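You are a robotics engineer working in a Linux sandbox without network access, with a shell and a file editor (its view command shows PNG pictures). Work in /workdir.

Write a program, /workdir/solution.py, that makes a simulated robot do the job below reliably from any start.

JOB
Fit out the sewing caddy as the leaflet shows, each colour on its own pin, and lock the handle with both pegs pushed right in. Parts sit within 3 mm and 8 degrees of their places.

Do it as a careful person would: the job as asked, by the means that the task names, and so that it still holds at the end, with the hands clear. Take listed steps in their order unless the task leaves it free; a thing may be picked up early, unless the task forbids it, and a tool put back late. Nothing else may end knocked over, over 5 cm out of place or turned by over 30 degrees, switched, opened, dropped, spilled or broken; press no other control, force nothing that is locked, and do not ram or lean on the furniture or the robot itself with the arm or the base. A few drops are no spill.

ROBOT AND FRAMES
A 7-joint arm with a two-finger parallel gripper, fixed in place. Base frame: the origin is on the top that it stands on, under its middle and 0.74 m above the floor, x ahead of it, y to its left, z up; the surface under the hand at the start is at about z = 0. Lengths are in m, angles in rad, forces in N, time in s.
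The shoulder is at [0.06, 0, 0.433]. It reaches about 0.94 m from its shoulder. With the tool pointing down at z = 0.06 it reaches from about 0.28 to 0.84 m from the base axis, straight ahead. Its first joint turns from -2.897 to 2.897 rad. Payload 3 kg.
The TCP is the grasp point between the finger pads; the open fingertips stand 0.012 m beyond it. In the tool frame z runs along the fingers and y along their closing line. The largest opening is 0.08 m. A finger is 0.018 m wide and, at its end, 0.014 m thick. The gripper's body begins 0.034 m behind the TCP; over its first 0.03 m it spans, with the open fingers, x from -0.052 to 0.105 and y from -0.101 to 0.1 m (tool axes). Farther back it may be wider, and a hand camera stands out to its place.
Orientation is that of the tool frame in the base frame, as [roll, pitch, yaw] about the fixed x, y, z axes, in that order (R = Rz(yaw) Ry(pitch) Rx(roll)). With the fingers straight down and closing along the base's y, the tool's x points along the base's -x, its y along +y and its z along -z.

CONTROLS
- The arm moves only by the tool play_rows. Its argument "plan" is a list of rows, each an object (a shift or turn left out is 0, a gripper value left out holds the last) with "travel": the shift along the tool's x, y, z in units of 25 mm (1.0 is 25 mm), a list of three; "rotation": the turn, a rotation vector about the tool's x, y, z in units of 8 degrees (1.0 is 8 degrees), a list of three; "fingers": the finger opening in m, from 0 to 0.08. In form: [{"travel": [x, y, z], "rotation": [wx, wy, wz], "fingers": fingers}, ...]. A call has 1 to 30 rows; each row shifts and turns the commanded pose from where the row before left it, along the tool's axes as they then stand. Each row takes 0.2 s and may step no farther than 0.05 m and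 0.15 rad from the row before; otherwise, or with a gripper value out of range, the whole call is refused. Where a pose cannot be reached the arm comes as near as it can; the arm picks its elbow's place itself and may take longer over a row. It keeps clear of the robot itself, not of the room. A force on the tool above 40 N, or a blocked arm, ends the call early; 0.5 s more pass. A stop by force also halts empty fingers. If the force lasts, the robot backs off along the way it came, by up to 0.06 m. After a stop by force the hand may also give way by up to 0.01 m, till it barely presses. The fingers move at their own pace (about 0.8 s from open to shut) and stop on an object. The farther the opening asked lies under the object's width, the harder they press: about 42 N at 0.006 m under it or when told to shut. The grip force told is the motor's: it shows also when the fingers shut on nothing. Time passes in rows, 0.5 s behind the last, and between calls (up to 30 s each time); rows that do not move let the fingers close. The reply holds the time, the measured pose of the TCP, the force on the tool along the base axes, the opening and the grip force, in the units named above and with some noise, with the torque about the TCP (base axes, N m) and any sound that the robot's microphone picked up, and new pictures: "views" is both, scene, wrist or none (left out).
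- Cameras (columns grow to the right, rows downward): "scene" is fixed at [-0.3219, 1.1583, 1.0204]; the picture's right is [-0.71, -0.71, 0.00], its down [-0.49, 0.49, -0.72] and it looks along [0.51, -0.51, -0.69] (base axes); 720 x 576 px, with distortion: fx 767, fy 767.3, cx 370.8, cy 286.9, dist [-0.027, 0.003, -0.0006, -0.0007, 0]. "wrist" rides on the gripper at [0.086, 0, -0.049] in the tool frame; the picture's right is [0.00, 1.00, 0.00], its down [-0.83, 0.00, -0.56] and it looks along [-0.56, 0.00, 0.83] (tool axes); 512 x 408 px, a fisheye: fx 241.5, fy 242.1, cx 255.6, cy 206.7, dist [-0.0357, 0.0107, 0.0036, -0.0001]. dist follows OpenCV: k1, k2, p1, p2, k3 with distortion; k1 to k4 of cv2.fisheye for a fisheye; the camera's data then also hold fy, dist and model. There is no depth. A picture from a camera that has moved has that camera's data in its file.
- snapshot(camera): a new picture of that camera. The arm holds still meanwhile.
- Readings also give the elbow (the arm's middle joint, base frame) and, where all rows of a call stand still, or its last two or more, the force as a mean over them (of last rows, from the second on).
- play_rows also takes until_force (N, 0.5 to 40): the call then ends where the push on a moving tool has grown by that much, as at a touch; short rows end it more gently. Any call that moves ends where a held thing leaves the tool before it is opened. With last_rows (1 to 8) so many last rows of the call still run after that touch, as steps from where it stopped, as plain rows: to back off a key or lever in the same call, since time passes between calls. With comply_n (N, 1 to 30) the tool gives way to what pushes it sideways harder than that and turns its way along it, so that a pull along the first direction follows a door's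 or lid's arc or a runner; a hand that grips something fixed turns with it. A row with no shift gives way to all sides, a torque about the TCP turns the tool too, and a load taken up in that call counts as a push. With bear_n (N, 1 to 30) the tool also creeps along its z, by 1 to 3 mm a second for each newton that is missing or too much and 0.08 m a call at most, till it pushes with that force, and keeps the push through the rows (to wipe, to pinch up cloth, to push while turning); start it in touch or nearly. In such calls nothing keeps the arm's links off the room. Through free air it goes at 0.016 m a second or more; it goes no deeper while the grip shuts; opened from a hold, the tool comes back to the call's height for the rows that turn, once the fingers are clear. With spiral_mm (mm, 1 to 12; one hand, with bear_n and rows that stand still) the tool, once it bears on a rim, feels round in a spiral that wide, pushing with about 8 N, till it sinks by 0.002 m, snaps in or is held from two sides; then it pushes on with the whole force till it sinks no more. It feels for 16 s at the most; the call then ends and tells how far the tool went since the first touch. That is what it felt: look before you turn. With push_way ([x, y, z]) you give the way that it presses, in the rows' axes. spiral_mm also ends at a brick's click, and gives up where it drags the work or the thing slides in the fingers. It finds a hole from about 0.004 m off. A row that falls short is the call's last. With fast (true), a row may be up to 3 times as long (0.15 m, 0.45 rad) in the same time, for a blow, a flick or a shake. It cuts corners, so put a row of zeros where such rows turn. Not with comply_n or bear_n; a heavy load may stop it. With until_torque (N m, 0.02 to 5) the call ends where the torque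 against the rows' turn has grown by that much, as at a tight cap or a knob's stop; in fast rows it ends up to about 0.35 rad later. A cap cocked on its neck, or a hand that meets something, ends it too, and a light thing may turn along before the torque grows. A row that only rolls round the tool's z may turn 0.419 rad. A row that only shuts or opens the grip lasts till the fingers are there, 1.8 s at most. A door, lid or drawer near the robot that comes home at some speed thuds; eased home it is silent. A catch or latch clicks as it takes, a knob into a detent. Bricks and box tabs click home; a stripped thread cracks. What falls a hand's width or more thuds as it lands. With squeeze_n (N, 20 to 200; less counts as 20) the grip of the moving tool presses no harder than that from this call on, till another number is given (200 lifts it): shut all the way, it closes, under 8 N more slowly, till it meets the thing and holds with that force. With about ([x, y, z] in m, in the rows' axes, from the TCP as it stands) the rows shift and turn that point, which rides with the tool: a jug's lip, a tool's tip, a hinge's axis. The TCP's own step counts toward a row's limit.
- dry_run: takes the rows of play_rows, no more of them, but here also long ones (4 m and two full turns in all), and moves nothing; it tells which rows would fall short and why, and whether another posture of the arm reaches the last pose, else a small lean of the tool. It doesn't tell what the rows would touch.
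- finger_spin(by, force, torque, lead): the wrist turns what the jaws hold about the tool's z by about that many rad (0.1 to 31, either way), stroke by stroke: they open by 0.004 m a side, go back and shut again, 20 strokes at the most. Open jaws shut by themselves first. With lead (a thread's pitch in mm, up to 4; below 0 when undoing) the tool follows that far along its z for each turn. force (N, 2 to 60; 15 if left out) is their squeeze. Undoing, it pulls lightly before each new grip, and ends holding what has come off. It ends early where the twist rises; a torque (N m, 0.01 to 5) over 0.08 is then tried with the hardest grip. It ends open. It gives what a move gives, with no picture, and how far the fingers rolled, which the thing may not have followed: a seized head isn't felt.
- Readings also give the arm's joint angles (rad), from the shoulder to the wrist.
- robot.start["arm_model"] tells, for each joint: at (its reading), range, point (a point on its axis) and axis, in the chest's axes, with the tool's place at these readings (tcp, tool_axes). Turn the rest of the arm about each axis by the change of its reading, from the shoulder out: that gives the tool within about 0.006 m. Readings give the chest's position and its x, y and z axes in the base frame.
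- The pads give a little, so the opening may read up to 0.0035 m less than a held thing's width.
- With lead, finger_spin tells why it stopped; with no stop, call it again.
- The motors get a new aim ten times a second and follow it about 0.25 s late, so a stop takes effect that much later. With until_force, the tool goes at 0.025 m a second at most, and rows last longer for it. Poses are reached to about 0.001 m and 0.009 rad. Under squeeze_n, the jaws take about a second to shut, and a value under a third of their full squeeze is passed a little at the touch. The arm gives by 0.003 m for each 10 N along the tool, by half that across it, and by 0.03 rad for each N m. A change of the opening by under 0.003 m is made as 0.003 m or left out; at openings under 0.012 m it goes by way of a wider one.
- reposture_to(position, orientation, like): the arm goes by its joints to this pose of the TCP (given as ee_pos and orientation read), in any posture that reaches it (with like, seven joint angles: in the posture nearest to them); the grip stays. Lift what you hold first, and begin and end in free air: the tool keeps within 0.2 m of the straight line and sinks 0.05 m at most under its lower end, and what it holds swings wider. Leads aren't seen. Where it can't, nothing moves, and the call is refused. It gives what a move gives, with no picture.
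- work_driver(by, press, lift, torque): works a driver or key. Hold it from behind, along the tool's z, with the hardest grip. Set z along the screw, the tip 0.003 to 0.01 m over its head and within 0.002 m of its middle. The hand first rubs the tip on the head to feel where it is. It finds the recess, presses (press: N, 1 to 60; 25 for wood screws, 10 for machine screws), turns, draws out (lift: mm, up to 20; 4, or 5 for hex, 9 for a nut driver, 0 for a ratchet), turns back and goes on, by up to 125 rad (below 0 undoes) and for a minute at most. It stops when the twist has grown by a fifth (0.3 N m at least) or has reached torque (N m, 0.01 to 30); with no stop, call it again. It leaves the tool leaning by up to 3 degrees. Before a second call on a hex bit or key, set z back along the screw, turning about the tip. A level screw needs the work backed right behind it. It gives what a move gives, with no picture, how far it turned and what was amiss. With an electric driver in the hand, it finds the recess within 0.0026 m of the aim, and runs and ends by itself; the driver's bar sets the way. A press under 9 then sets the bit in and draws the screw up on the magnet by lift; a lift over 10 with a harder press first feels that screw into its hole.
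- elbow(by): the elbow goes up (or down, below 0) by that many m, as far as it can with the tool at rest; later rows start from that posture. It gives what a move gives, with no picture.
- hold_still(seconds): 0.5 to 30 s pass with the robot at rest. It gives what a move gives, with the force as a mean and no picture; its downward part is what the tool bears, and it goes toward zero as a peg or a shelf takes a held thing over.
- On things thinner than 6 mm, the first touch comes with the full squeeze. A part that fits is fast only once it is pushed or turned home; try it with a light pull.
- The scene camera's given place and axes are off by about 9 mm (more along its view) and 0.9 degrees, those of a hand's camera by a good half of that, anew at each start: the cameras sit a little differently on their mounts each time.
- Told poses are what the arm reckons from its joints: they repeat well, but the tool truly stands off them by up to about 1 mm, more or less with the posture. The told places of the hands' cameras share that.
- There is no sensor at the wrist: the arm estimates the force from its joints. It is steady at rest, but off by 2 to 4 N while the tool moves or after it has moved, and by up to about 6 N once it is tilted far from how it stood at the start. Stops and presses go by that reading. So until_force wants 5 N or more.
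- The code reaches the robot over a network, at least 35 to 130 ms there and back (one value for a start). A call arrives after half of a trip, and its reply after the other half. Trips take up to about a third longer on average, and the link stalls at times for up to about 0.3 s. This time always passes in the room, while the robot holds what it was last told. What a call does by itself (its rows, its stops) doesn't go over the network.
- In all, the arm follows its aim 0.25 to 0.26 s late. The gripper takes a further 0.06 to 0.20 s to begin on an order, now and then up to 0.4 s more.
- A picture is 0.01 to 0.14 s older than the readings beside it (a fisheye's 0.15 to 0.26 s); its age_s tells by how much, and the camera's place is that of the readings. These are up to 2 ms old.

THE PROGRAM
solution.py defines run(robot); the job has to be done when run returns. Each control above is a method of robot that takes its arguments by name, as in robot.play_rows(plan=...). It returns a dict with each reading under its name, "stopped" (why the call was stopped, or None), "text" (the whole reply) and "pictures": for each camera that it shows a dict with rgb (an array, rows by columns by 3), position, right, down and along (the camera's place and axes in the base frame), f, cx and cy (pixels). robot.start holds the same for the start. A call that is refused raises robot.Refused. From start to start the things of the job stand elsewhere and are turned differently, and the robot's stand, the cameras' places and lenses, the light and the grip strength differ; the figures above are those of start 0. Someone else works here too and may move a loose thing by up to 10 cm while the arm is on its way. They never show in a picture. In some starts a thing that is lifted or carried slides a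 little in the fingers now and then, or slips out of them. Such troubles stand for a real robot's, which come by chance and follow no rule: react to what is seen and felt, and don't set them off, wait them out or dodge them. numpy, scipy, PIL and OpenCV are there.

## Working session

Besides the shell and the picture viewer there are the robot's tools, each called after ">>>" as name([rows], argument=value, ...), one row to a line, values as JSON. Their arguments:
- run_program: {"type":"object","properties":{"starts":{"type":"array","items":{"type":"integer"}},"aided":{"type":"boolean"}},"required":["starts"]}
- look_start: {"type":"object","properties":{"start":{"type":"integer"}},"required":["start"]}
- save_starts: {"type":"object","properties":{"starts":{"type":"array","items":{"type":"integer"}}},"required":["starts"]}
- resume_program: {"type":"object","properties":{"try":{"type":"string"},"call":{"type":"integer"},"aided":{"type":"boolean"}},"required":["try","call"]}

Start 0 reads:
time: 0.0
ee_pos: [0.4578, 0.1358, 0.2711]
orientation: [-3.142, 0.0, 3.141]
wrist_force: [0.0, 0.0, 0.0]
torque: [0.0, 0.0, 0.0]
width: 0.08
gripper_force: 0.0
joint angles: [0.276, -0.091, 0.056, 2.655, 0.009, 0.576, 0.323]
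elbow: [0.11, 0.019, 0.755]
chest position: [0.0001, -0.0001, 0.433]
chest axes: [[1.0, -0.0002, 0.0], [0.0002, 1.0, 0.0], [0.0, 0.0, 1.0]]
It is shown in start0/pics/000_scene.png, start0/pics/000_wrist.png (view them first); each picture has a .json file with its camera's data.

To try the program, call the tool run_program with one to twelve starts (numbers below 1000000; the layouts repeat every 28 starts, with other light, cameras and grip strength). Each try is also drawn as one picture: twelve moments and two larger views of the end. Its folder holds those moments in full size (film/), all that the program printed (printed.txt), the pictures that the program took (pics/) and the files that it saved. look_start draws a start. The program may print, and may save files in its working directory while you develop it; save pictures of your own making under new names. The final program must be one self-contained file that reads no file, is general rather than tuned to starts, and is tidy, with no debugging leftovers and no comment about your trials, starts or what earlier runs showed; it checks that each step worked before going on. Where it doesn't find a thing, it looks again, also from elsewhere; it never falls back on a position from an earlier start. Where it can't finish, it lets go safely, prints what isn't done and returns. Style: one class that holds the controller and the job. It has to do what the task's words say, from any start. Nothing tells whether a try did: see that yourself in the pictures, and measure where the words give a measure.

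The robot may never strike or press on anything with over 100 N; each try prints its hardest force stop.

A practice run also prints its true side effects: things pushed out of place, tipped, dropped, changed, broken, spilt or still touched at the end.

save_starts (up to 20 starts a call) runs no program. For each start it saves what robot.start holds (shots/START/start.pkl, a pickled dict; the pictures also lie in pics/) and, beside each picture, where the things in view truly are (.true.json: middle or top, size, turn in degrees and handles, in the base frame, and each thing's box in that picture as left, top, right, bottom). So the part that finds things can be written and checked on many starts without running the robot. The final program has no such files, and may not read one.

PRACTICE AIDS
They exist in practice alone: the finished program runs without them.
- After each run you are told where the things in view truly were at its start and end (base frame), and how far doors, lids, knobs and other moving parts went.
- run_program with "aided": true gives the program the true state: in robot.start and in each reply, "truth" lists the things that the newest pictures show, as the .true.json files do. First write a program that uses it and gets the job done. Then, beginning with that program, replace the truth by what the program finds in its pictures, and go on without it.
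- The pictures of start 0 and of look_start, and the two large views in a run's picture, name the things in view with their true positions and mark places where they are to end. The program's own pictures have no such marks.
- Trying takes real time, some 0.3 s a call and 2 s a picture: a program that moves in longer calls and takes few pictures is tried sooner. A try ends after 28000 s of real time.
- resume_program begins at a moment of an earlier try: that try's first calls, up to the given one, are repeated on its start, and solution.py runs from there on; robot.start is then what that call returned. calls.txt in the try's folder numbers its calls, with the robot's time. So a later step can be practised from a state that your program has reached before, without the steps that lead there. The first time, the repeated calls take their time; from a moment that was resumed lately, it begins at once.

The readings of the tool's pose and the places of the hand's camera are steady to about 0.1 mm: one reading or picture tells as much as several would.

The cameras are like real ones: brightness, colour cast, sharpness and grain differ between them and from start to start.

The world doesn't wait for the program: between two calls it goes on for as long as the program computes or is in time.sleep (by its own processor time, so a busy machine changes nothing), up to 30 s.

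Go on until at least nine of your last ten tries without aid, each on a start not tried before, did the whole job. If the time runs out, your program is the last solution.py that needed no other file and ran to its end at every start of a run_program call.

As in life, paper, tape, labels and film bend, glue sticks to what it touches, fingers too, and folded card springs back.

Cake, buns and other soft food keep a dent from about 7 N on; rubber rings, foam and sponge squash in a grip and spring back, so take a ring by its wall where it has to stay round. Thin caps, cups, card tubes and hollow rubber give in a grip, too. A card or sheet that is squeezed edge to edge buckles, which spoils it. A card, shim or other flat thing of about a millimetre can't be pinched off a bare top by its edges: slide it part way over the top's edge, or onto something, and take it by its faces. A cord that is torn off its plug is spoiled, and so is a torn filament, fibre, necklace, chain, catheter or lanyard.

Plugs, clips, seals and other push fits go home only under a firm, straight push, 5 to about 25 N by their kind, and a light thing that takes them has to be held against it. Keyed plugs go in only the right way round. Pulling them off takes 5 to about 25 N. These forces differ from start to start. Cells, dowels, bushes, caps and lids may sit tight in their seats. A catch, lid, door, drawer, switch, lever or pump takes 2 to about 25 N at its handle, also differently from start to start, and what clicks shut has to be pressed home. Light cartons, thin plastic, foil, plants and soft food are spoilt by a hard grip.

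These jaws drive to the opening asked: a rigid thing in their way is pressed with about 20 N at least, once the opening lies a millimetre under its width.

```bash
cd /workdir; ls -laR . | head -50; cat start0/pics/*.json; nproc; free -g; python3 -c "import cv2, scipy, numpy; print(cv2.__version__, scipy.__version__, numpy.__version__)"; pip list 2>/dev/null
```

```text
.:
total 16
drwxr-xr-x  4 agent agent 4096 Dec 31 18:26 .
drwxr-xr-x 22 root  root  4096 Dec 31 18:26 ..
drwxr-xr-x  2 agent agent 4096 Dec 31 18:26 pics
drwxr-xr-x  3 agent agent 4096 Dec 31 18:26 start0

./pics:
total 8
drwxr-xr-x 2 agent agent 4096 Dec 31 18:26 .
drwxr-xr-x 4 agent agent 4096 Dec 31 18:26 ..

./start0:
total 12
drwxr-xr-x 3 agent agent 4096 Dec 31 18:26 .
drwxr-xr-x 4 agent agent 4096 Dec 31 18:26 ..
drwxr-xr-x 2 agent agent 4096 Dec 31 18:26 pics

./start0/pics:
total 1040
drwxr-xr-x 2 agent agent   4096 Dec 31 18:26 .
drwxr-xr-x 3 agent agent   4096 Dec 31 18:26 ..
-rw-r--r-- 1 agent agent    278 Jan  1  1970 000_scene.json
-rw-r--r-- 1 agent agent 708912 Jan  1  1970 000_scene.png
-rw-r--r-- 1 agent agent    272 Jan  1  1970 000_wrist.json
-rw-r--r-- 1 agent agent 332403 Jan  1  1970 000_wrist.png
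{"position": [-0.3219, 1.1583, 1.0204], "right": [-0.7058, -0.7084, 0.0], "down": [-0.4913, 0.4896, -0.7203], "along": [0.5103, -0.5084, -0.6936], "f": 767.0, "cx": 370.8, "cy": 286.9, "fy": 767.3, "dist": [-0.027, 0.003, -0.0006, -0.0007, 0], "model": "radial", "age_s": 0.123}{"position": [0.3718, 0.1355, 0.3189], "right": [0.0021, 1.0, 0.0021], "down": [0.8268, -0.0029, 0.5624], "along": [0.5624, 0.0005, -0.8268], "f": 241.5, "cx": 255.6, "cy": 206.7, "fy": 242.1, "dist": [-0.0357, 0.0107, 0.0036, -0.0001], "model": "fisheye", "age_s": 0.214}2
               total        used        free      shared  buff/cache   available
Mem:               3           0           3           0           0           3
Swap:              0           0           0
4.12.0 1.16.1 2.3.5
```

View /workdir/start0/pics/000_scene.png

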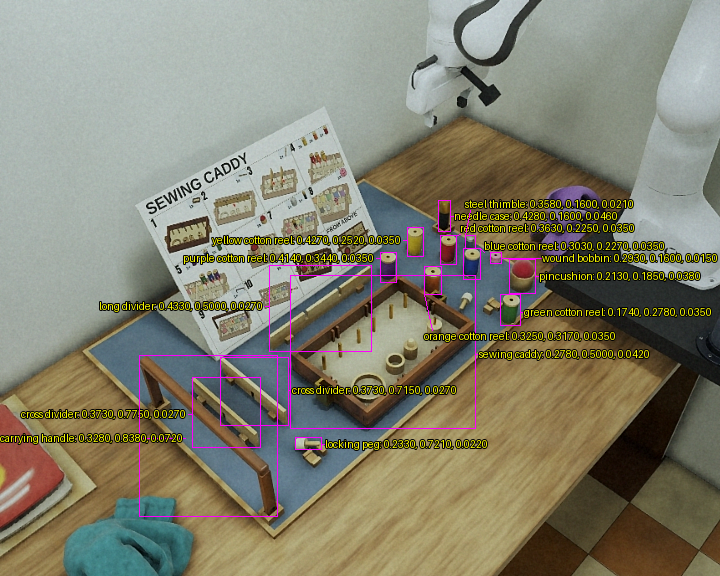

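View /workdir/start0/pics/000_wrist.png

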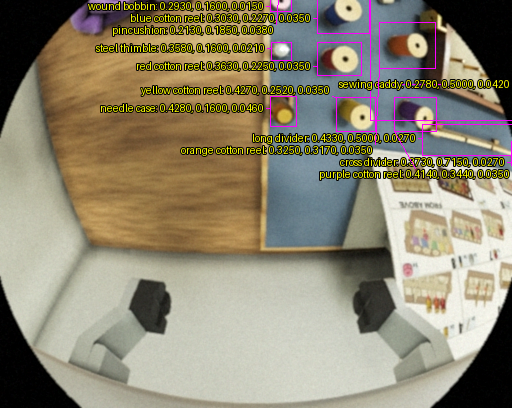

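>>> save_starts(starts=[0,1,2,3,4,5,6,7,8,9,10,11,12,13,14,15,16,17,18,19])

```text
shots/0: start.pkl, pics/000_scene.true.json, pics/000_wrist.true.json
shots/1: start.pkl, pics/000_scene.true.json, pics/000_wrist.true.json
shots/2: start.pkl, pics/000_scene.true.json, pics/000_wrist.true.json
shots/3: start.pkl, pics/000_scene.true.json, pics/000_wrist.true.json
shots/4: start.pkl, pics/000_scene.true.json, pics/000_wrist.true.json
shots/5: start.pkl, pics/000_scene.true.json, pics/000_wrist.true.json
shots/6: start.pkl, pics/000_scene.true.json, pics/000_wrist.true.json
shots/7: start.pkl, pics/000_scene.true.json, pics/000_wrist.true.json
shots/8: start.pkl, pics/000_scene.true.json, pics/000_wrist.true.json
shots/9: start.pkl, pics/000_scene.true.json, pics/000_wrist.true.json
shots/10: start.pkl, pics/000_scene.true.json, pics/000_wrist.true.json
shots/11: start.pkl, pics/000_scene.true.json, pics/000_wrist.true.json
shots/12: start.pkl, pics/000_scene.true.json, pics/000_wrist.true.json
shots/13: start.pkl, pics/000_scene.true.json, pics/000_wrist.true.json
shots/14: start.pkl, pics/000_scene.true.json, pics/000_wrist.true.json
shots/15: start.pkl, pics/000_scene.true.json, pics/000_wrist.true.json
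shots/16: start.pkl, pics/000_scene.true.json, pics/000_wrist.true.json
shots/17: start.pkl, pics/000_scene.true.json, pics/000_wrist.true.json
shots/18: start.pkl, pics/000_scene.true.json, pics/000_wrist.true.json
shots/19: start.pkl, pics/000_scene.true.json, pics/000_wrist.true.json
```

>>> look_start(start=1)

```text
time: 0.0
ee_pos: [0.4849, 0.0153, 0.3582]
orientation: [-3.141, 0.0, 3.142]
wrist_force: [0.0, 0.0, 0.0]
torque: [0.0, 0.0, 0.0]
width: 0.08
gripper_force: 0.0
joint angles: [0.007, -0.267, 0.03, 2.567, 0.01, 0.841, 0.028]
elbow: [0.056, 0.0018, 0.7599]
chest position: [0.0002, 0.0001, 0.4329]
chest axes: [[1.0, -0.0004, 0.0], [0.0004, 1.0, 0.0], [0.0, 0.0, 1.0]]
pictures: runs/002_start1/pics/000_scene.png, runs/002_start1/pics/000_wrist.png
```

```bash
cd /workdir; ls; ls shots shots/0 shots/0/pics runs runs/*; cat shots/0/pics/000_scene.true.json; echo; cat shots/0/pics/000_wrist.true.json | head -c 1500
```

```text
pics
runs
shots
start0
runs:
002_start1

runs/002_start1:
pics

shots:
0
1
10
11
12
13
14
15
16
17
18
19
2
3
4
5
6
7
8
9

shots/0:
pics
start.pkl

shots/0/pics:
000_scene.json
000_scene.png
000_scene.true.json
000_wrist.json
000_wrist.png
000_wrist.true.json
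{"time_s": 0.0, "things": [{"name": "sewing caddy", "centre": [0.278, 0.5, 0.042], "size": [0.302, 0.18, 0.066], "yaw": -90.0, "tilt": 0, "foot_top_z": [0.009, 0.075], "box": [290, 275, 475, 428]}, {"name": "long divider", "centre": [0.433, 0.5, 0.027], "size": [0.251, 0.006, 0.036], "yaw": -90.0, "tilt": 0, "foot_top_z": [0.009, 0.045], "box": [269, 265, 371, 351]}, {"name": "cross divider", "centre": [0.373, 0.775, 0.027], "size": [0.161, 0.006, 0.036], "yaw": 0.0, "tilt": 0, "foot_top_z": [0.009, 0.045], "box": [192, 377, 260, 447]}, {"name": "cross divider", "centre": [0.373, 0.715, 0.027], "size": [0.161, 0.006, 0.036], "yaw": 0.0, "tilt": 0, "foot_top_z": [0.009, 0.045], "box": [220, 357, 288, 425]}, {"name": "red cotton reel", "centre": [0.363, 0.225, 0.035], "size": [0.029, 0.029, 0.052], "yaw": -90.0, "tilt": 0, "foot_top_z": [0.009, 0.061], "box": [440, 235, 456, 264]}, {"name": "orange cotton reel", "centre": [0.325, 0.317, 0.035], "size": [0.029, 0.029, 0.052], "yaw": 68.0, "tilt": 0, "foot_top_z": [0.009, 0.061], "box": [424, 266, 441, 294]}, {"name": "yellow cotton reel", "centre": [0.427, 0.252, 0.035], "size": [0.029, 0.029, 0.052], "yaw": 149.0, "tilt": 0, "foot_top_z": [0.009, 0.061], "box": [407, 227, 423, 256]}, {"name": "green cotton reel", "centre": [0.174, 0.278, 0.035], "size": [0.029, 0.029, 0.052], "yaw": 88.0, "tilt": 0, "foot_top_z": [0.009, 0.061], "box": [500, 294, 520, 325]}, {"name": "blue cotton reel", "centre": [0.303, 0.227, 0.035], "size": [0.029, 0.029, 0.052], "yaw": 52.0, "tilt": 0, "foot_top_z": [0.009, 0.061], "box": [463, 248, 480, 279]}, {"name": "purple cotton reel", "centre": [0.414, 0.344, 0.035], "size": [0.029, 0.029, 0.052], "yaw": -16.0, "tilt": 0, "foot_top_z": [0.009, 0.061], "box": [380, 252, 396, 282]}, {"name": "wound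 bobbin", "centre": [0.293, 0.16, 0.015], "size": [0.021, 0.021, 0.012], "yaw": -90.0, "tilt": 0, "foot_top_z": [0.009, 0.021], "box": [490, 252, 501, 263]}, {"name": "pincushion", "centre": [0.213, 0.185, 0.038], "size": [0.046, 0.046, 0.057], "yaw": -90.0, "tilt": 0, "foot_top_z": [0.009, 0.066], "box": [509, 259, 535, 293]}, {"name": "needle case", "centre": [0.428, 0.16, 0.046], "size": [0.022, 0.022, 0.074], "yaw": -90.0, "tilt": 0, "foot_top_z": [0.009, 0.083], "box": [438, 200, 450, 231]}, {"name": "steel thimble", "centre": [0.358, 0.16, 0.021], "size": [0.021, 0.021, 0.023], "yaw": -90.0, "tilt": 0, "foot_top_z": [0.009, 0.032], "box": [465, 235, 475, 248]}, {"name": "carrying handle", "centre": [0.328, 0.838, 0.072], "size": [0.291, 0.016, 0.126], "yaw": 0.0, "tilt": 0, "foot_top_z": [0.009, 0.135], "box": [139, 355, 277, 516]}, {"name": "locking peg", "centre": [0.233, 0.721, 0.022], "size": [0.04, 0.018, 0.018], "yaw": 34.0, "tilt": 18, "foot_top_z": [0.007, 0.037], "box": [295, 437, 321, 449]}]}
{"time_s": 0.0, "things": [{"name": "sewing caddy", "centre": [0.278, 0.5, 0.042], "size": [0.302, 0.18, 0.066], "yaw": -90.0, "tilt": 0, "foot_top_z": [0.009, 0.075], "box": [370, -46, 515, 120]}, {"name": "long divider", "centre": [0.433, 0.5, 0.027], "size": [0.251, 0.006, 0.036], "yaw": -90.0, "tilt": 0, "foot_top_z": [0.009, 0.045], "box": [422, 124, 512, 155]}, {"name": "cross divider", "centre": [0.373, 0.775, 0.027], "size": [0.161, 0.006, 0.036], "yaw": 0.0, "tilt": 0, "foot_top_z": [0.009, 0.045]}, {"name": "cross divider", "centre": [0.373, 0.715, 0.027], "size": [0.161, 0.006, 0.036], "yaw": 0.0, "tilt": 0, "foot_top_z": [0.009, 0.045], "box": [511, 141, 522, 165]}, {"name": "red cotton reel", "centre": [0.363, 0.225, 0.035], "size": [0.029, 0.029, 0.052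], "yaw": -90.0, "tilt": 0, "foot_top_z": [0.009, 0.061], "box": [317, 42, 361, 75]}, {"name": "orange cotton reel", "centre": [0.325, 0.317, 0.035], "size": [0.029, 0.029, 0.052], "yaw": 68.0, "tilt": 0, "foot_top_z": [0.009, 0.061], "box": [379, 22, 435, 68]}, {"name": "yellow cotton reel", "centre": [0.427, 0.252, 0.035], "size": [0.029, 0.029, 0.052], "yaw": 149.0, "tilt": 0, "foot_top_z": [0.009, 0.061], "box": [336, 97, 375, 131]}, {"name": "green cotton reel", "centre": [0.174, 0.278, 0.035], "size": [0.029, 0.029, 0.052], "yaw": 88.0, "tilt": 0, "foot_top_z": [0.009, 0.061]}, {"name": "blue cotton reel", "centre": [0.303, 0.227, 0.035], "size": [0.029, 0.029, 0.052], "yaw": 52.0, "tilt": 0, "foot_top_z": [0
```

View /workdir/runs/002_start1/pics/000_scene.png

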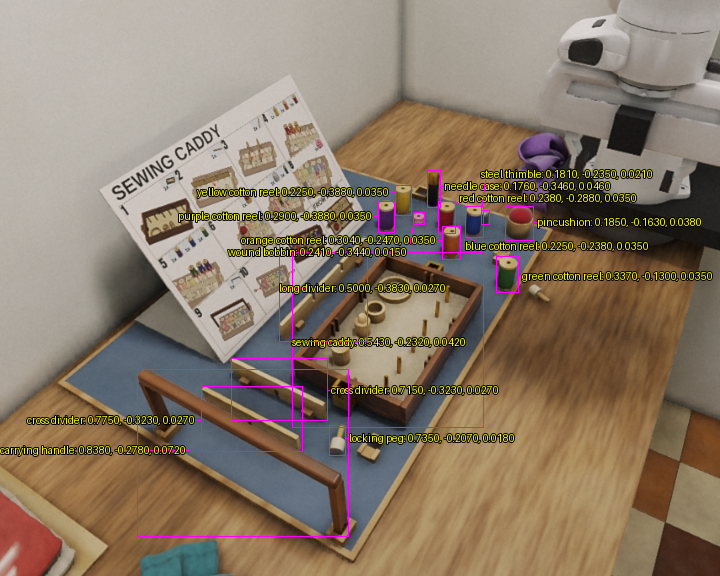

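>>> save_starts(starts=[20,21,22,23,24,25,26,27,28,29,30,31])

```text
shots/20: start.pkl, pics/000_scene.true.json, pics/000_wrist.true.json
shots/21: start.pkl, pics/000_scene.true.json, pics/000_wrist.true.json
shots/22: start.pkl, pics/000_scene.true.json, pics/000_wrist.true.json
shots/23: start.pkl, pics/000_scene.true.json, pics/000_wrist.true.json
shots/24: start.pkl, pics/000_scene.true.json, pics/000_wrist.true.json
shots/25: start.pkl, pics/000_scene.true.json, pics/000_wrist.true.json
shots/26: start.pkl, pics/000_scene.true.json, pics/000_wrist.true.json
shots/27: start.pkl, pics/000_scene.true.json, pics/000_wrist.true.json
shots/28: start.pkl, pics/000_scene.true.json, pics/000_wrist.true.json
shots/29: start.pkl, pics/000_scene.true.json, pics/000_wrist.true.json
shots/30: start.pkl, pics/000_scene.true.json, pics/000_wrist.true.json
shots/31: start.pkl, pics/000_scene.true.json, pics/000_wrist.true.json
```

```bash
cd /workdir; cat > survey.py <<'E'
import json,pickle,numpy as np
for s in range(32):
    d=pickle.load(open(f'shots/{s}/start.pkl','rb'))
    t=json.load(open(f'shots/{s}/pics/000_scene.true.json'))['things']
    w=json.load(open(f'shots/{s}/pics/000_wrist.true.json'))['things']
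    print('==',s,d['ee_pos'],d['pictures']['scene']['position'],d['pictures']['scene']['along'], len(t),len(w))
    for x in t:
        if any(k in x['name'] for k in ['caddy','divider','handle','peg']):
            print('   ',x['name'],x['centre'],x['size'],x['yaw'],x['tilt'])
d=pickle.load(open(f'shots/0/start.pkl','rb'))
for k,v in d.items():
    if k!='pictures': print(k,v)
print({k:{a:(b if a!='rgb' else b.shape) for a,b in v.items()} for k,v in d['pictures'].items()})
E
python3 survey.py
```

```text
== 0 [0.4578, 0.1358, 0.2711] [-0.3219  1.1583  1.0204] [ 0.5103 -0.5084 -0.6936] 16 16
    sewing caddy [0.278, 0.5, 0.042] [0.302, 0.18, 0.066] -90.0 0
    long divider [0.433, 0.5, 0.027] [0.251, 0.006, 0.036] -90.0 0
    cross divider [0.373, 0.775, 0.027] [0.161, 0.006, 0.036] 0.0 0
    cross divider [0.373, 0.715, 0.027] [0.161, 0.006, 0.036] 0.0 0
    carrying handle [0.328, 0.838, 0.072] [0.291, 0.016, 0.126] 0.0 0
    locking peg [0.233, 0.721, 0.022] [0.04, 0.018, 0.018] 34.0 18
== 1 [0.4849, 0.0153, 0.3582] [1.0969 0.0725 0.7125] [-0.6418 -0.3751 -0.6689] 16 16
    sewing caddy [0.543, -0.232, 0.042] [0.302, 0.18, 0.066] 1.0 0
    long divider [0.5, -0.383, 0.027] [0.251, 0.006, 0.036] 180.0 0
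    cross divider [0.775, -0.323, 0.027] [0.161, 0.006, 0.036] -90.0 0
    cross divider [0.715, -0.323, 0.027] [0.161, 0.006, 0.036] -90.0 0
    carrying handle [0.838, -0.278, 0.072] [0.291, 0.016, 0.126] -90.0 0
    locking peg [0.735, -0.207, 0.018] [0.04, 0.018, 0.018] 21.0 9
== 2 [0.4842, -0.0336, 0.28] [1.4397 0.2576 0.7606] [-0.7471 -0.4293 -0.5074] 16 16
    sewing caddy [0.49, -0.229, 0.042] [0.302, 0.18, 0.066] -180.0 0
    long divider [0.49, -0.384, 0.027] [0.251, 0.006, 0.036] -180.0 0
    cross divider [0.765, -0.323, 0.027] [0.161, 0.006, 0.036] -90.0 0
    cross divider [0.705, -0.323, 0.027] [0.161, 0.006, 0.036] -90.0 0
    carrying handle [0.828, -0.278, 0.072] [0.291, 0.016, 0.126] -90.0 0
    locking peg [0.727, -0.085, 0.009] [0.04, 0.018, 0.018] 65.0 1
== 3 [0.0345, 0.4883, 0.3691] [-0.1307  1.1619  1.1107] [ 0.3588 -0.504  -0.7856] 16 16
    sewing caddy [0.278, 0.5, 0.042] [0.302, 0.18, 0.066] -90.0 0
    long divider [0.433, 0.5, 0.027] [0.251, 0.006, 0.036] -90.0 0
    cross divider [0.373, 0.775, 0.027] [0.161, 0.006, 0.036] 0.0 0
    cross divider [0.373, 0.715, 0.027] [0.161, 0.006, 0.036] 0.0 0
    carrying handle [0.328, 0.838, 0.072] [0.291, 0.016, 0.126] 0.0 0
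    locking peg [0.108, 0.732, 0.009] [0.04, 0.018, 0.018] -17.0 1
== 4 [0.4637, 0.1024, 0.3063] [-0.1564  0.9503  0.8119] [ 0.5111 -0.4651 -0.7228] 16 16
    sewing caddy [0.278, 0.5, 0.042] [0.302, 0.18, 0.066] -90.0 0
    long divider [0.433, 0.5, 0.027] [0.251, 0.006, 0.036] -90.0 0
    cross divider [0.373, 0.775, 0.027] [0.161, 0.006, 0.036] 0.0 0
    cross divider [0.373, 0.715, 0.027] [0.161, 0.006, 0.036] 0.0 0
    carrying handle [0.328, 0.838, 0.072] [0.291, 0.016, 0.126] 0.0 0
    locking peg [0.19, 0.755, 0.018] [0.04, 0.018, 0.018] 12.0 63
== 5 [0.2253, -0.4576, 0.3091] [0.9266 0.0421 0.8706] [-0.4599 -0.343  -0.8191] 16 16
    sewing caddy [0.5, -0.228, 0.042] [0.302, 0.18, 0.066] 180.0 0
    long divider [0.5, -0.383, 0.027] [0.251, 0.006, 0.036] 180.0 0
    cross divider [0.775, -0.323, 0.027] [0.161, 0.006, 0.036] -90.0 0
    cross divider [0.715, -0.323, 0.027] [0.161, 0.006, 0.036] -90.0 0
    carrying handle [0.838, -0.278, 0.072] [0.291, 0.016, 0.126] -90.0 0
    locking peg [0.722, -0.111, 0.018] [0.04, 0.018, 0.018] 8.0 9
== 6 [0.4727, -0.1092, 0.348] [1.4427 0.2429 0.797 ] [-0.7387 -0.3809 -0.556 ] 16 16
    sewing caddy [0.534, -0.201, 0.038] [0.302, 0.18, 0.066] 87.0 2
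    long divider [0.5, -0.383, 0.027] [0.251, 0.006, 0.036] 180.0 0
    cross divider [0.775, -0.323, 0.027] [0.161, 0.006, 0.036] -90.0 0
    cross divider [0.715, -0.323, 0.027] [0.161, 0.006, 0.036] -90.0 0
    carrying handle [0.838, -0.278, 0.072] [0.291, 0.016, 0.126] -90.0 0
    locking peg [0.721, -0.164, 0.026] [0.04, 0.018, 0.018] 0.0 4
== 7 [0.1446, 0.5033, 0.2846] [0.0768 0.4331 1.0373] [ 0.2628 -0.0821 -0.9614] 16 16
    sewing caddy [0.278, 0.35, 0.042] [0.302, 0.18, 0.066] -90.0 0
    long divider [0.433, 0.35, 0.027] [0.251, 0.006, 0.036] -90.0 0
    cross divider [0.373, 0.625, 0.027] [0.161, 0.006, 0.036] 0.0 0
    cross divider [0.373, 0.565, 0.027] [0.161, 0.006, 0.036] 0.0 0
    carrying handle [0.328, 0.688, 0.072] [0.291, 0.016, 0.126] 0.0 0
    locking peg [0.12, 0.579, 0.009] [0.04, 0.018, 0.018] 121.0 2
== 8 [0.1342, -0.5296, 0.3441] [0.9348 0.0231 0.9022] [-0.4829 -0.3276 -0.8121] 16 16
    sewing caddy [0.5, -0.228, 0.042] [0.302, 0.18, 0.066] 180.0 0
    long divider [0.5, -0.383, 0.027] [0.251, 0.006, 0.036] 180.0 0
    cross divider [0.775, -0.323, 0.027] [0.161, 0.006, 0.036] -90.0 0
    cross divider [0.715, -0.323, 0.027] [0.161, 0.006, 0.036] -90.0 0
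    carrying handle [0.838, -0.278, 0.072] [0.291, 0.016, 0.126] -90.0 0
    locking peg [0.737, -0.113, 0.018] [0.04, 0.018, 0.018] 17.0 9
== 9 [0.4689, 0.2222, 0.2988] [-0.1776  1.0428  1.1716] [ 0.3868 -0.4268 -0.8174] 16 16
    sewing caddy [0.278, 0.5, 0.042] [0.302, 0.18, 0.066] -90.0 0
    long divider [0.433, 0.5, 0.027] [0.251, 0.006, 0.036] -90.0 0
    cross divider [0.373, 0.775, 0.027] [0.161, 0.006, 0.036] 0.0 0
    cross divider [0.373, 0.715, 0.027] [0.161, 0.006, 0.036] 0.0 0
    carrying handle [0.328, 0.838, 0.072] [0.291, 0.016, 0.126] 0.0 0
    locking peg [0.214, 0.721, 0.026] [0.04, 0.018, 0.018] 90.0 4
== 10 [0.2353, -0.4834, 0.3389] [1.0445 0.203  0.7008] [-0.5947 -0.4978 -0.6313] 16 16
    sewing caddy [0.5, -0.228, 0.042] [0.302, 0.18, 0.066] 180.0 0
    long divider [0.5, -0.383, 0.027] [0.251, 0.006, 0.036] 180.0 0
    cross divider [0.775, -0.323, 0.027] [0.161, 0.006, 0.036] -90.0 0
    cross divider [0.715, -0.323, 0.027] [0.161, 0.006, 0.036] -90.0 0
    carrying handle [0.838, -0.278, 0.072] [0.291, 0.016, 0.126] -90.0 0
    locking peg [0.737, -0.126, 0.018] [0.04, 0.018, 0.018] -105.0 9
== 11 [0.4234, 0.2366, 0.3477] [-0.2457  1.021   0.7447] [ 0.5202 -0.5703 -0.6357] 16 16
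    sewing caddy [0.275, 0.488, 0.042] [0.302, 0.18, 0.066] 90.0 0
    long divider [0.433, 0.5, 0.027] [0.251, 0.006, 0.036] -90.0 0
    cross divider [0.373, 0.775, 0.027] [0.161, 0.006, 0.036] 0.0 0
    cross divider [0.373, 0.715, 0.027] [0.161, 0.006, 0.036] 0.0 0
    carrying handle [0.328, 0.838, 0.072] [0.291, 0.016, 0.126] 0.0 0
    locking peg [0.182, 0.733, 0.018] [0.04, 0.018, 0.018] 123.0 9
== 12 [0.4709, 0.3022, 0.326] [-0.1095  1.1259  1.1676] [ 0.3229 -0.4875 -0.8113] 16 16
    sewing caddy [0.25, 0.555, 0.042] [0.302, 0.18, 0.066] -166.0 0
    long divider [0.433, 0.5, 0.027] [0.251, 0.006, 0.036] -90.0 0
    cross divider [0.373, 0.775, 0.027] [0.161, 0.006, 0.036] 0.0 0
    cross divider [0.373, 0.715, 0.027] [0.161, 0.006, 0.036] 0.0 0
    carrying handle [0.328, 0.838, 0.072] [0.291, 0.016, 0.126] 0.0 0
    locking peg [0.214, 0.721, 0.026] [0.04, 0.018, 0.018] 90.0 4
== 13 [0.0198, 0.3781, 0.3037] [-0.1955  1.0288  0.6713] [ 0.553  -0.5695 -0.6082] 16 16
    sewing caddy [0.278, 0.498, 0.042] [0.302, 0.18, 0.066] -89.0 0
    long divider [0.433, 0.5, 0.027] [0.251, 0.006, 0.036] -89.0 0
    cross divider [0.37, 0.774, 0.027] [0.161, 0.006, 0.036] 1.0 0
    cross divider [0.371, 0.714, 0.027] [0.161, 0.006, 0.036] 1.0 0
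    carrying handle [0.324, 0.837, 0.072] [0.291, 0.016, 0.126] 1.0 0
    locking peg [0.211, 0.719, 0.026] [0.04, 0.018, 0.018] 91.0 4
== 14 [0.4745, -0.1011, 0.2831] [ 1.0697 -0.0192  0.8066] [-0.6182 -0.2257 -0.7529] 16 16
    sewing caddy [0.497, -0.189, 0.042] [0.302, 0.18, 0.066] -148.0 0
    long divider [0.5, -0.376, 0.027] [0.251, 0.006, 0.036] -180.0 0
    cross divider [0.775, -0.316, 0.027] [0.161, 0.006, 0.036] -90.0 0
    cross divider [0.715, -0.316, 0.027] [0.161, 0.006, 0.036] -90.0 0
    carrying handle [0.838, -0.271, 0.072] [0.291, 0.016, 0.126] -90.0 0
    locking peg [0.721, -0.157, 0.026] [0.04, 0.018, 0.018] 0.0 4
== 15 [0.4798, 0.0685, 0.2674] [1.0713 0.0899 0.797 ] [-0.5762 -0.4041 -0.7104] 16 16
    sewing caddy [0.465, -0.192, 0.042] [0.302, 0.18, 0.066] -69.0 0
    long divider [0.5, -0.383, 0.027] [0.251, 0.006, 0.036] 180.0 0
    cross divider [0.775, -0.323, 0.027] [0.161, 0.006, 0.036] -90.0 0
    cross divider [0.715, -0.323, 0.027] [0.161, 0.006, 0.036] -90.0 0
    carrying handle [0.838, -0.278, 0.072] [0.291, 0.016, 0.126] -90.0 0
    locking peg [0.721, -0.164, 0.026] [0.04, 0.018, 0.018] 0.0 4
== 16 [0.0392, 0.5126, 0.3647] [0.0438 0.9913 0.8531] [ 0.307  -0.521  -0.7964] 16 16
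    sewing caddy [0.278, 0.5, 0.042] [0.302, 0.18, 0.066] -90.0 0
    long divider [0.433, 0.5, 0.027] [0.251, 0.006, 0.036] -90.0 0
    cross divider [0.373, 0.775, 0.027] [0.161, 0.006, 0.036] 0.0 0
    cross divider [0.373, 0.715, 0.027] [0.161, 0.006, 0.036] 0.0 0
    carrying handle [0.328, 0.838, 0.072] [0.291, 0.016, 0.126] 0.0 0
    locking peg [0.146, 0.736, 0.009] [0.04, 0.018, 0.018] -87.0 9
== 17 [0.3667, -0.3034, 0.3401] [0.9288 0.0803 0.8663] [-0.4598 -0.3727 -0.806 ] 16 16
    sewing caddy [0.5, -0.228, 0.042] [0.302, 0.18, 0.066] 180.0 0
    long divider [0.5, -0.383, 0.027] [0.251, 0.006, 0.036] 180.0 0
    cross divider [0.775, -0.323, 0.027] [0.161, 0.006, 0.036] -90.0 0
    cross divider [0.715, -0.323, 0.027] [0.161, 0.006, 0.036] -90.0 0
    carrying handle [0.838, -0.278, 0.072] [0.291, 0.016, 0.126] -90.0 0
    locking peg [0.753, -0.122, 0.018] [0.04, 0.018, 0.018] -171.0 9
== 18 [0.4835, 0.033, 0.3278] [1.0863 0.1606 0.7073] [-0.6156 -0.4628 -0.6378] 16 16
    sewing caddy [0.542, -0.188, 0.038] [0.302, 0.18, 0.066] -81.0 2
    long divider [0.5, -0.383, 0.027] [0.251, 0.006, 0.036] 180.0 0
    cross divider [0.775, -0.323, 0.027] [0.161, 0.006, 0.036] -90.0 0
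    cross divider [0.715, -0.323, 0.027] [0.161, 0.006, 0.036] -90.0 0
    carrying handle [0.838, -0.278, 0.072] [0.291, 0.016, 0.126] -90.0 0
    locking peg [0.721, -0.164, 0.026] [0.04, 0.018, 0.018] 0.0 4
== 19 [0.2822, 0.475, 0.3188] [-0.1651  0.9559  0.7667] [ 0.4632 -0.4588 -0.7583] 16 16
    sewing caddy [0.299, 0.512, 0.042] [0.302, 0.18, 0.066] 82.0 0
    long divider [0.433, 0.5, 0.027] [0.251, 0.006, 0.036] -90.0 0
    cross divider [0.373, 0.775, 0.027] [0.161, 0.006, 0.036] 0.0 0
    cross divider [0.373, 0.715, 0.027] [0.161, 0.006, 0.036] 0.0 0
    carrying handle [0.328, 0.838, 0.072] [0.291, 0.016, 0.126] 0.0 0
    locking peg [0.159, 0.733, 0.013] [0.04, 0.018, 0.018] -172.0 18
== 20 [0.4787, -0.0786, 0.2794] [ 0.5011 -0.0101  1.0532] [-0.0369 -0.2332 -0.9717] 16 16
    sewing caddy [0.5, -0.228, 0.042] [0.302, 0.18, 0.066] 180.0 0
    long divider [0.5, -0.383, 0.027] [0.251, 0.006, 0.036] -180.0 0
    cross divider [0.775, -0.323, 0.027] [0.161, 0.006, 0.036] -90.0 0
    cross divider [0.715, -0.323, 0.027] [0.161, 0.006, 0.036] -90.0 0
    carrying handle [0.838, -0.278, 0.072] [0.291, 0.016, 0.126] -90.0 0
    locking peg [0.775, -0.064, 0.009] [0.04, 0.018, 0.018] 179.0 175
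== 21 [0.4408, -0.2025, 0.3535] [1.2297 0.1675 1.0772] [-0.5371 -0.3343 -0.7745] 16 16
    sewing caddy [0.51, -0.23, 0.042] [0.302, 0.18, 0.066] -180.0 0
    long divider [0.51, -0.385, 0.027] [0.251, 0.006, 0.036] -180.0 0
    cross divider [0.785, -0.325, 0.027] [0.161, 0.006, 0.036] -90.0 0
    cross divider [0.725, -0.325, 0.027] [0.161, 0.006, 0.036] -90.0 0
    carrying handle [0.848, -0.279, 0.072] [0.291, 0.016, 0.126] -90.0 0
    locking peg [0.752, -0.201, 0.018] [0.04, 0.018, 0.018] -145.0 9
== 22 [0.3598, -0.3923, 0.3199] [0.9425 0.2415 0.7603] [-0.4761 -0.5316 -0.7005] 16 16
    sewing caddy [0.5, -0.228, 0.042] [0.302, 0.18, 0.066] 180.0 0
    long divider [0.5, -0.383, 0.027] [0.251, 0.006, 0.036] 180.0 0
    cross divider [0.775, -0.323, 0.027] [0.161, 0.006, 0.036] -90.0 0
    cross divider [0.715, -0.323, 0.027] [0.161, 0.006, 0.036] -90.0 0
    carrying handle [0.838, -0.278, 0.072] [0.291, 0.016, 0.126] -90.0 0
    locking peg [0.741, -0.085, 0.009] [0.04, 0.018, 0.018] -65.0 1
== 23 [0.4681, -0.1268, 0.3091] [1.0727 0.202  0.6724] [-0.5879 -0.5149 -0.6239] 16 16
    sewing caddy [0.5, -0.228, 0.042] [0.302, 0.18, 0.066] 180.0 0
    long divider [0.5, -0.383, 0.027] [0.251, 0.006, 0.036] 180.0 0
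    cross divider [0.775, -0.323, 0.027] [0.161, 0.006, 0.036] -90.0 0
    cross divider [0.715, -0.323, 0.027] [0.161, 0.006, 0.036] -90.0 0
    carrying handle [0.838, -0.278, 0.072] [0.291, 0.016, 0.126] -90.0 0
    locking peg [0.738, -0.185, 0.022] [0.04, 0.018, 0.018] -107.0 13
== 24 [0.4343, 0.2994, 0.3623] [-0.1181  1.1244  0.6537] [ 0.4593 -0.6687 -0.5847] 16 16
    sewing caddy [0.246, 0.438, 0.038] [0.302, 0.18, 0.066] -8.0 2
    long divider [0.433, 0.5, 0.027] [0.251, 0.006, 0.036] -90.0 0
    cross divider [0.373, 0.775, 0.027] [0.161, 0.006, 0.036] 0.0 0
    cross divider [0.373, 0.715, 0.027] [0.161, 0.006, 0.036] 0.0 0
    carrying handle [0.328, 0.838, 0.072] [0.291, 0.016, 0.126] 0.0 0
    locking peg [0.159, 0.729, 0.013] [0.04, 0.018, 0.018] 177.0 15
== 25 [0.5587, 0.0279, 0.2779] [1.4563 0.188  0.8424] [-0.7474 -0.3618 -0.5572] 16 16
    sewing caddy [0.523, -0.207, 0.042] [0.302, 0.18, 0.066] -84.0 0
    long divider [0.5, -0.383, 0.027] [0.251, 0.006, 0.036] 180.0 0
    cross divider [0.775, -0.323, 0.027] [0.161, 0.006, 0.036] -90.0 0
    cross divider [0.715, -0.323, 0.027] [0.161, 0.006, 0.036] -90.0 0
    carrying handle [0.838, -0.278, 0.072] [0.291, 0.016, 0.126] -90.0 0
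    locking peg [0.721, -0.164, 0.026] [0.04, 0.018, 0.018] 0.0 4
== 26 [0.4366, -0.1798, 0.2683] [1.0855 0.2912 0.6331] [-0.5799 -0.5933 -0.5583] 16 16
    sewing caddy [0.5, -0.228, 0.042] [0.302, 0.18, 0.066] 180.0 0
    long divider [0.5, -0.383, 0.027] [0.251, 0.006, 0.036] 180.0 0
    cross divider [0.775, -0.323, 0.027] [0.161, 0.006, 0.036] -90.0 0
    cross divider [0.715, -0.323, 0.027] [0.161, 0.006, 0.036] -90.0 0
    carrying handle [0.838, -0.278, 0.072] [0.291, 0.016, 0.126] -90.0 0
    locking peg [0.719, -0.128, 0.018] [0.04, 0.018, 0.018] 24.0 9
== 27 [0.4285, -0.1096, 0.3445] [1.003  0.0021 0.8628] [-0.5394 -0.2749 -0.7959] 16 16
    sewing caddy [0.5, -0.228, 0.042] [0.302, 0.18, 0.066] 180.0 0
    long divider [0.5, -0.383, 0.027] [0.251, 0.006, 0.036] 180.0 0
    cross divider [0.775, -0.323, 0.027] [0.161, 0.006, 0.036] -90.0 0
    cross divider [0.715, -0.323, 0.027] [0.161, 0.006, 0.036] -90.0 0
    carrying handle [0.838, -0.278, 0.072] [0.291, 0.016, 0.126] -90.0 0
    locking peg [0.743, -0.11, 0.018] [0.04, 0.018, 0.018] 1.0 9
== 28 [0.3796, 0.3019, 0.3138] [-0.1095  0.0913  0.8511] [ 0.4471  0.404  -0.798 ] 16 16
    sewing caddy [0.278, 0.5, 0.042] [0.302, 0.18, 0.066] -90.0 0
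    long divider [0.433, 0.5, 0.027] [0.251, 0.006, 0.036] -90.0 0
    cross divider [0.373, 0.775, 0.027] [0.161, 0.006, 0.036] 0.0 0
    cross divider [0.373, 0.715, 0.027] [0.161, 0.006, 0.036] 0.0 0
    carrying handle [0.328, 0.838, 0.072] [0.291, 0.016, 0.126] 0.0 0
    locking peg [0.233, 0.721, 0.022] [0.04, 0.018, 0.018] 34.0 18
== 29 [0.4324, -0.2193, 0.343] [1.0309 0.0297 0.7981] [-0.5287 -0.3126 -0.7892] 16 16
    sewing caddy [0.543, -0.232, 0.042] [0.302, 0.18, 0.066] 1.0 0
    long divider [0.5, -0.383, 0.027] [0.251, 0.006, 0.036] 180.0 0
    cross divider [0.775, -0.323, 0.027] [0.161, 0.006, 0.036] -90.0 0
    cross divider [0.715, -0.323, 0.027] [0.161, 0.006, 0.036] -90.0 0
    carrying handle [0.838, -0.278, 0.072] [0.291, 0.016, 0.126] -90.0 0
    locking peg [0.735, -0.207, 0.018] [0.04, 0.018, 0.018] 21.0 9
== 30 [0.5349, -0.0388, 0.2711] [ 1.1539 -0.0137  0.6866] [-0.7013 -0.3178 -0.6382] 16 16
    sewing caddy [0.49, -0.229, 0.042] [0.302, 0.18, 0.066] -180.0 0
    long divider [0.49, -0.384, 0.027] [0.251, 0.006, 0.036] -180.0 0
    cross divider [0.765, -0.323, 0.027] [0.161, 0.006, 0.036] -90.0 0
    cross divider [0.705, -0.323, 0.027] [0.161, 0.006, 0.036] -90.0 0
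    carrying handle [0.828, -0.278, 0.072] [0.291, 0.016, 0.126] -90.0 0
    locking peg [0.727, -0.085, 0.009] [0.04, 0.018, 0.018] 65.0 1
== 31 [0.4328, 0.1082, 0.3391] [-0.165   1.2078  1.0828] [ 0.3762 -0.5642 -0.7349] 16 16
    sewing caddy [0.278, 0.5, 0.042] [0.302, 0.18, 0.066] -90.0 0
    long divider [0.433, 0.5, 0.027] [0.251, 0.006, 0.036] -90.0 0
    cross divider [0.373, 0.775, 0.027] [0.161, 0.006, 0.036] 0.0 0
    cross divider [0.373, 0.715, 0.027] [0.161, 0.006, 0.036] 0.0 0
    carrying handle [0.328, 0.838, 0.072] [0.291, 0.016, 0.126] 0.0 0
    locking peg [0.108, 0.732, 0.009] [0.04, 0.018, 0.018] -17.0 1
stopped None
text time: 0.0
ee_pos: [0.4578, 0.1358, 0.2711]
orientation: [-3.142, 0.0, 3.141]
wrist_force: [0.0, 0.0, 0.0]
torque: [0.0, 0.0, 0.0]
width: 0.08
gripper_force: 0.0
joint angles: [0.276, -0.091, 0.056, 2.655, 0.009, 0.576, 0.323]
elbow: [0.11, 0.019, 0.755]
chest position: [0.0001, -0.0001, 0.433]
chest axes: [[1.0, -0.0002, 0.0], [0.0002, 1.0, 0.0], [0.0, 0.0, 1.0]]
time 0.0
ee_pos [0.4578, 0.1358, 0.2711]
orientation [-3.142, 0.0, 3.141]
wrist_force [0.0, 0.0, 0.0]
torque [0.0, 0.0, 0.0]
width 0.08
gripper_force 0.0
joint angles [0.276, -0.091, 0.056, 2.655, 0.009, 0.576, 0.323]
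elbow [0.11, 0.019, 0.755]
chest position [0.0001, -0.0001, 0.433]
chest axes [[1.0, -0.0002, 0.0], [0.0002, 1.0, 0.0], [0.0, 0.0, 1.0]]
arm_model {'at': [0.27559, -0.09023, 0.05568, 2.65482, 0.00942, 0.57666, 0.32341], 'range': [[-2.86234, 2.86234], [-1.72788, 1.72788], [-2.86234, 2.86234], [0.10472, 3.03687], [-2.86234, 2.86234], [-0.57596, 3.12414], [-3.64774, 2.07694]], 'point': [[0.06, 0.0, 0.0], [0.06, 0.0, 0.0], [0.0326, -0.0077, 0.3148], [0.1103, 0.019, 0.3222], [0.3742, 0.1082, 0.0453], [0.3742, 0.1082, 0.0453], [0.4577, 0.1361, -0.0617]], 'axis': [[0.0, 0.0, 1.0], [-0.2721, 0.9623, 0.0], [-0.0867, -0.0245, 0.9959], [-0.3249, 0.9457, -0.005], [0.5172, 0.1732, -0.8382], [-0.3175, 0.9483, 0.0001], [0.0001, 0.0002, -1.0]], 'slides': [False, False, False, False, False, False, False], 'tcp': [0.4577, 0.1362, -0.1617], 'tool_axes': [[-1.0, 0.0004, -0.0001], [0.0004, 1.0, 0.0002], [0.0001, 0.0002, -1.0]]}
{'scene': {'position': array([-0.3219,  1.1583,  1.0204]), 'right': array([-0.7058, -0.7084,  0.    ]), 'down': array([-0.4913,  0.4896, -0.7203]), 'along': array([ 0.5103, -0.5084, -0.6936]), 'f': 767.0, 'cx': 370.8, 'cy': 286.9, 'fy': 767.3, 'dist': array([-0.027 ,  0.003 , -0.0006, -0.0007,  0.    ]), 'model': 'radial', 'age_s': 0.123, 'rgb': (576, 720, 3)}, 'wrist': {'position': array([0.3718, 0.1355, 0.3189]), 'right': array([0.0021, 1.    , 0.0021]), 'down': array([ 0.8268, -0.0029,  0.5624]), 'along': array([ 5.624e-01,  5.000e-04, -8.268e-01]), 'f': 241.5, 'cx': 255.6, 'cy': 206.7, 'fy': 242.1, 'dist': array([-0.0357,  0.0107,  0.0036, -0.0001]), 'model': 'fisheye', 'age_s': 0.214, 'rgb': (408, 512, 3)}}
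```

```bash
cd /workdir; cat > mont.py <<'E'
import cv2,numpy as np
for k in range(4):
    ims=[cv2.imread(f'shots/{s}/pics/000_scene.png') for s in range(k*8,k*8+8)]
    ims=[cv2.putText(cv2.resize(i,(540,432),interpolation=cv2.INTER_AREA),str(k*8+j),(10,30),0,1,(0,0,255),2) for j,i in enumerate(ims)]
    cv2.imwrite(f'pics/m{k}.png',np.vstack([np.hstack(ims[:4]),np.hstack(ims[4:])]))
E
python3 mont.py
```

```text
(no output)
```

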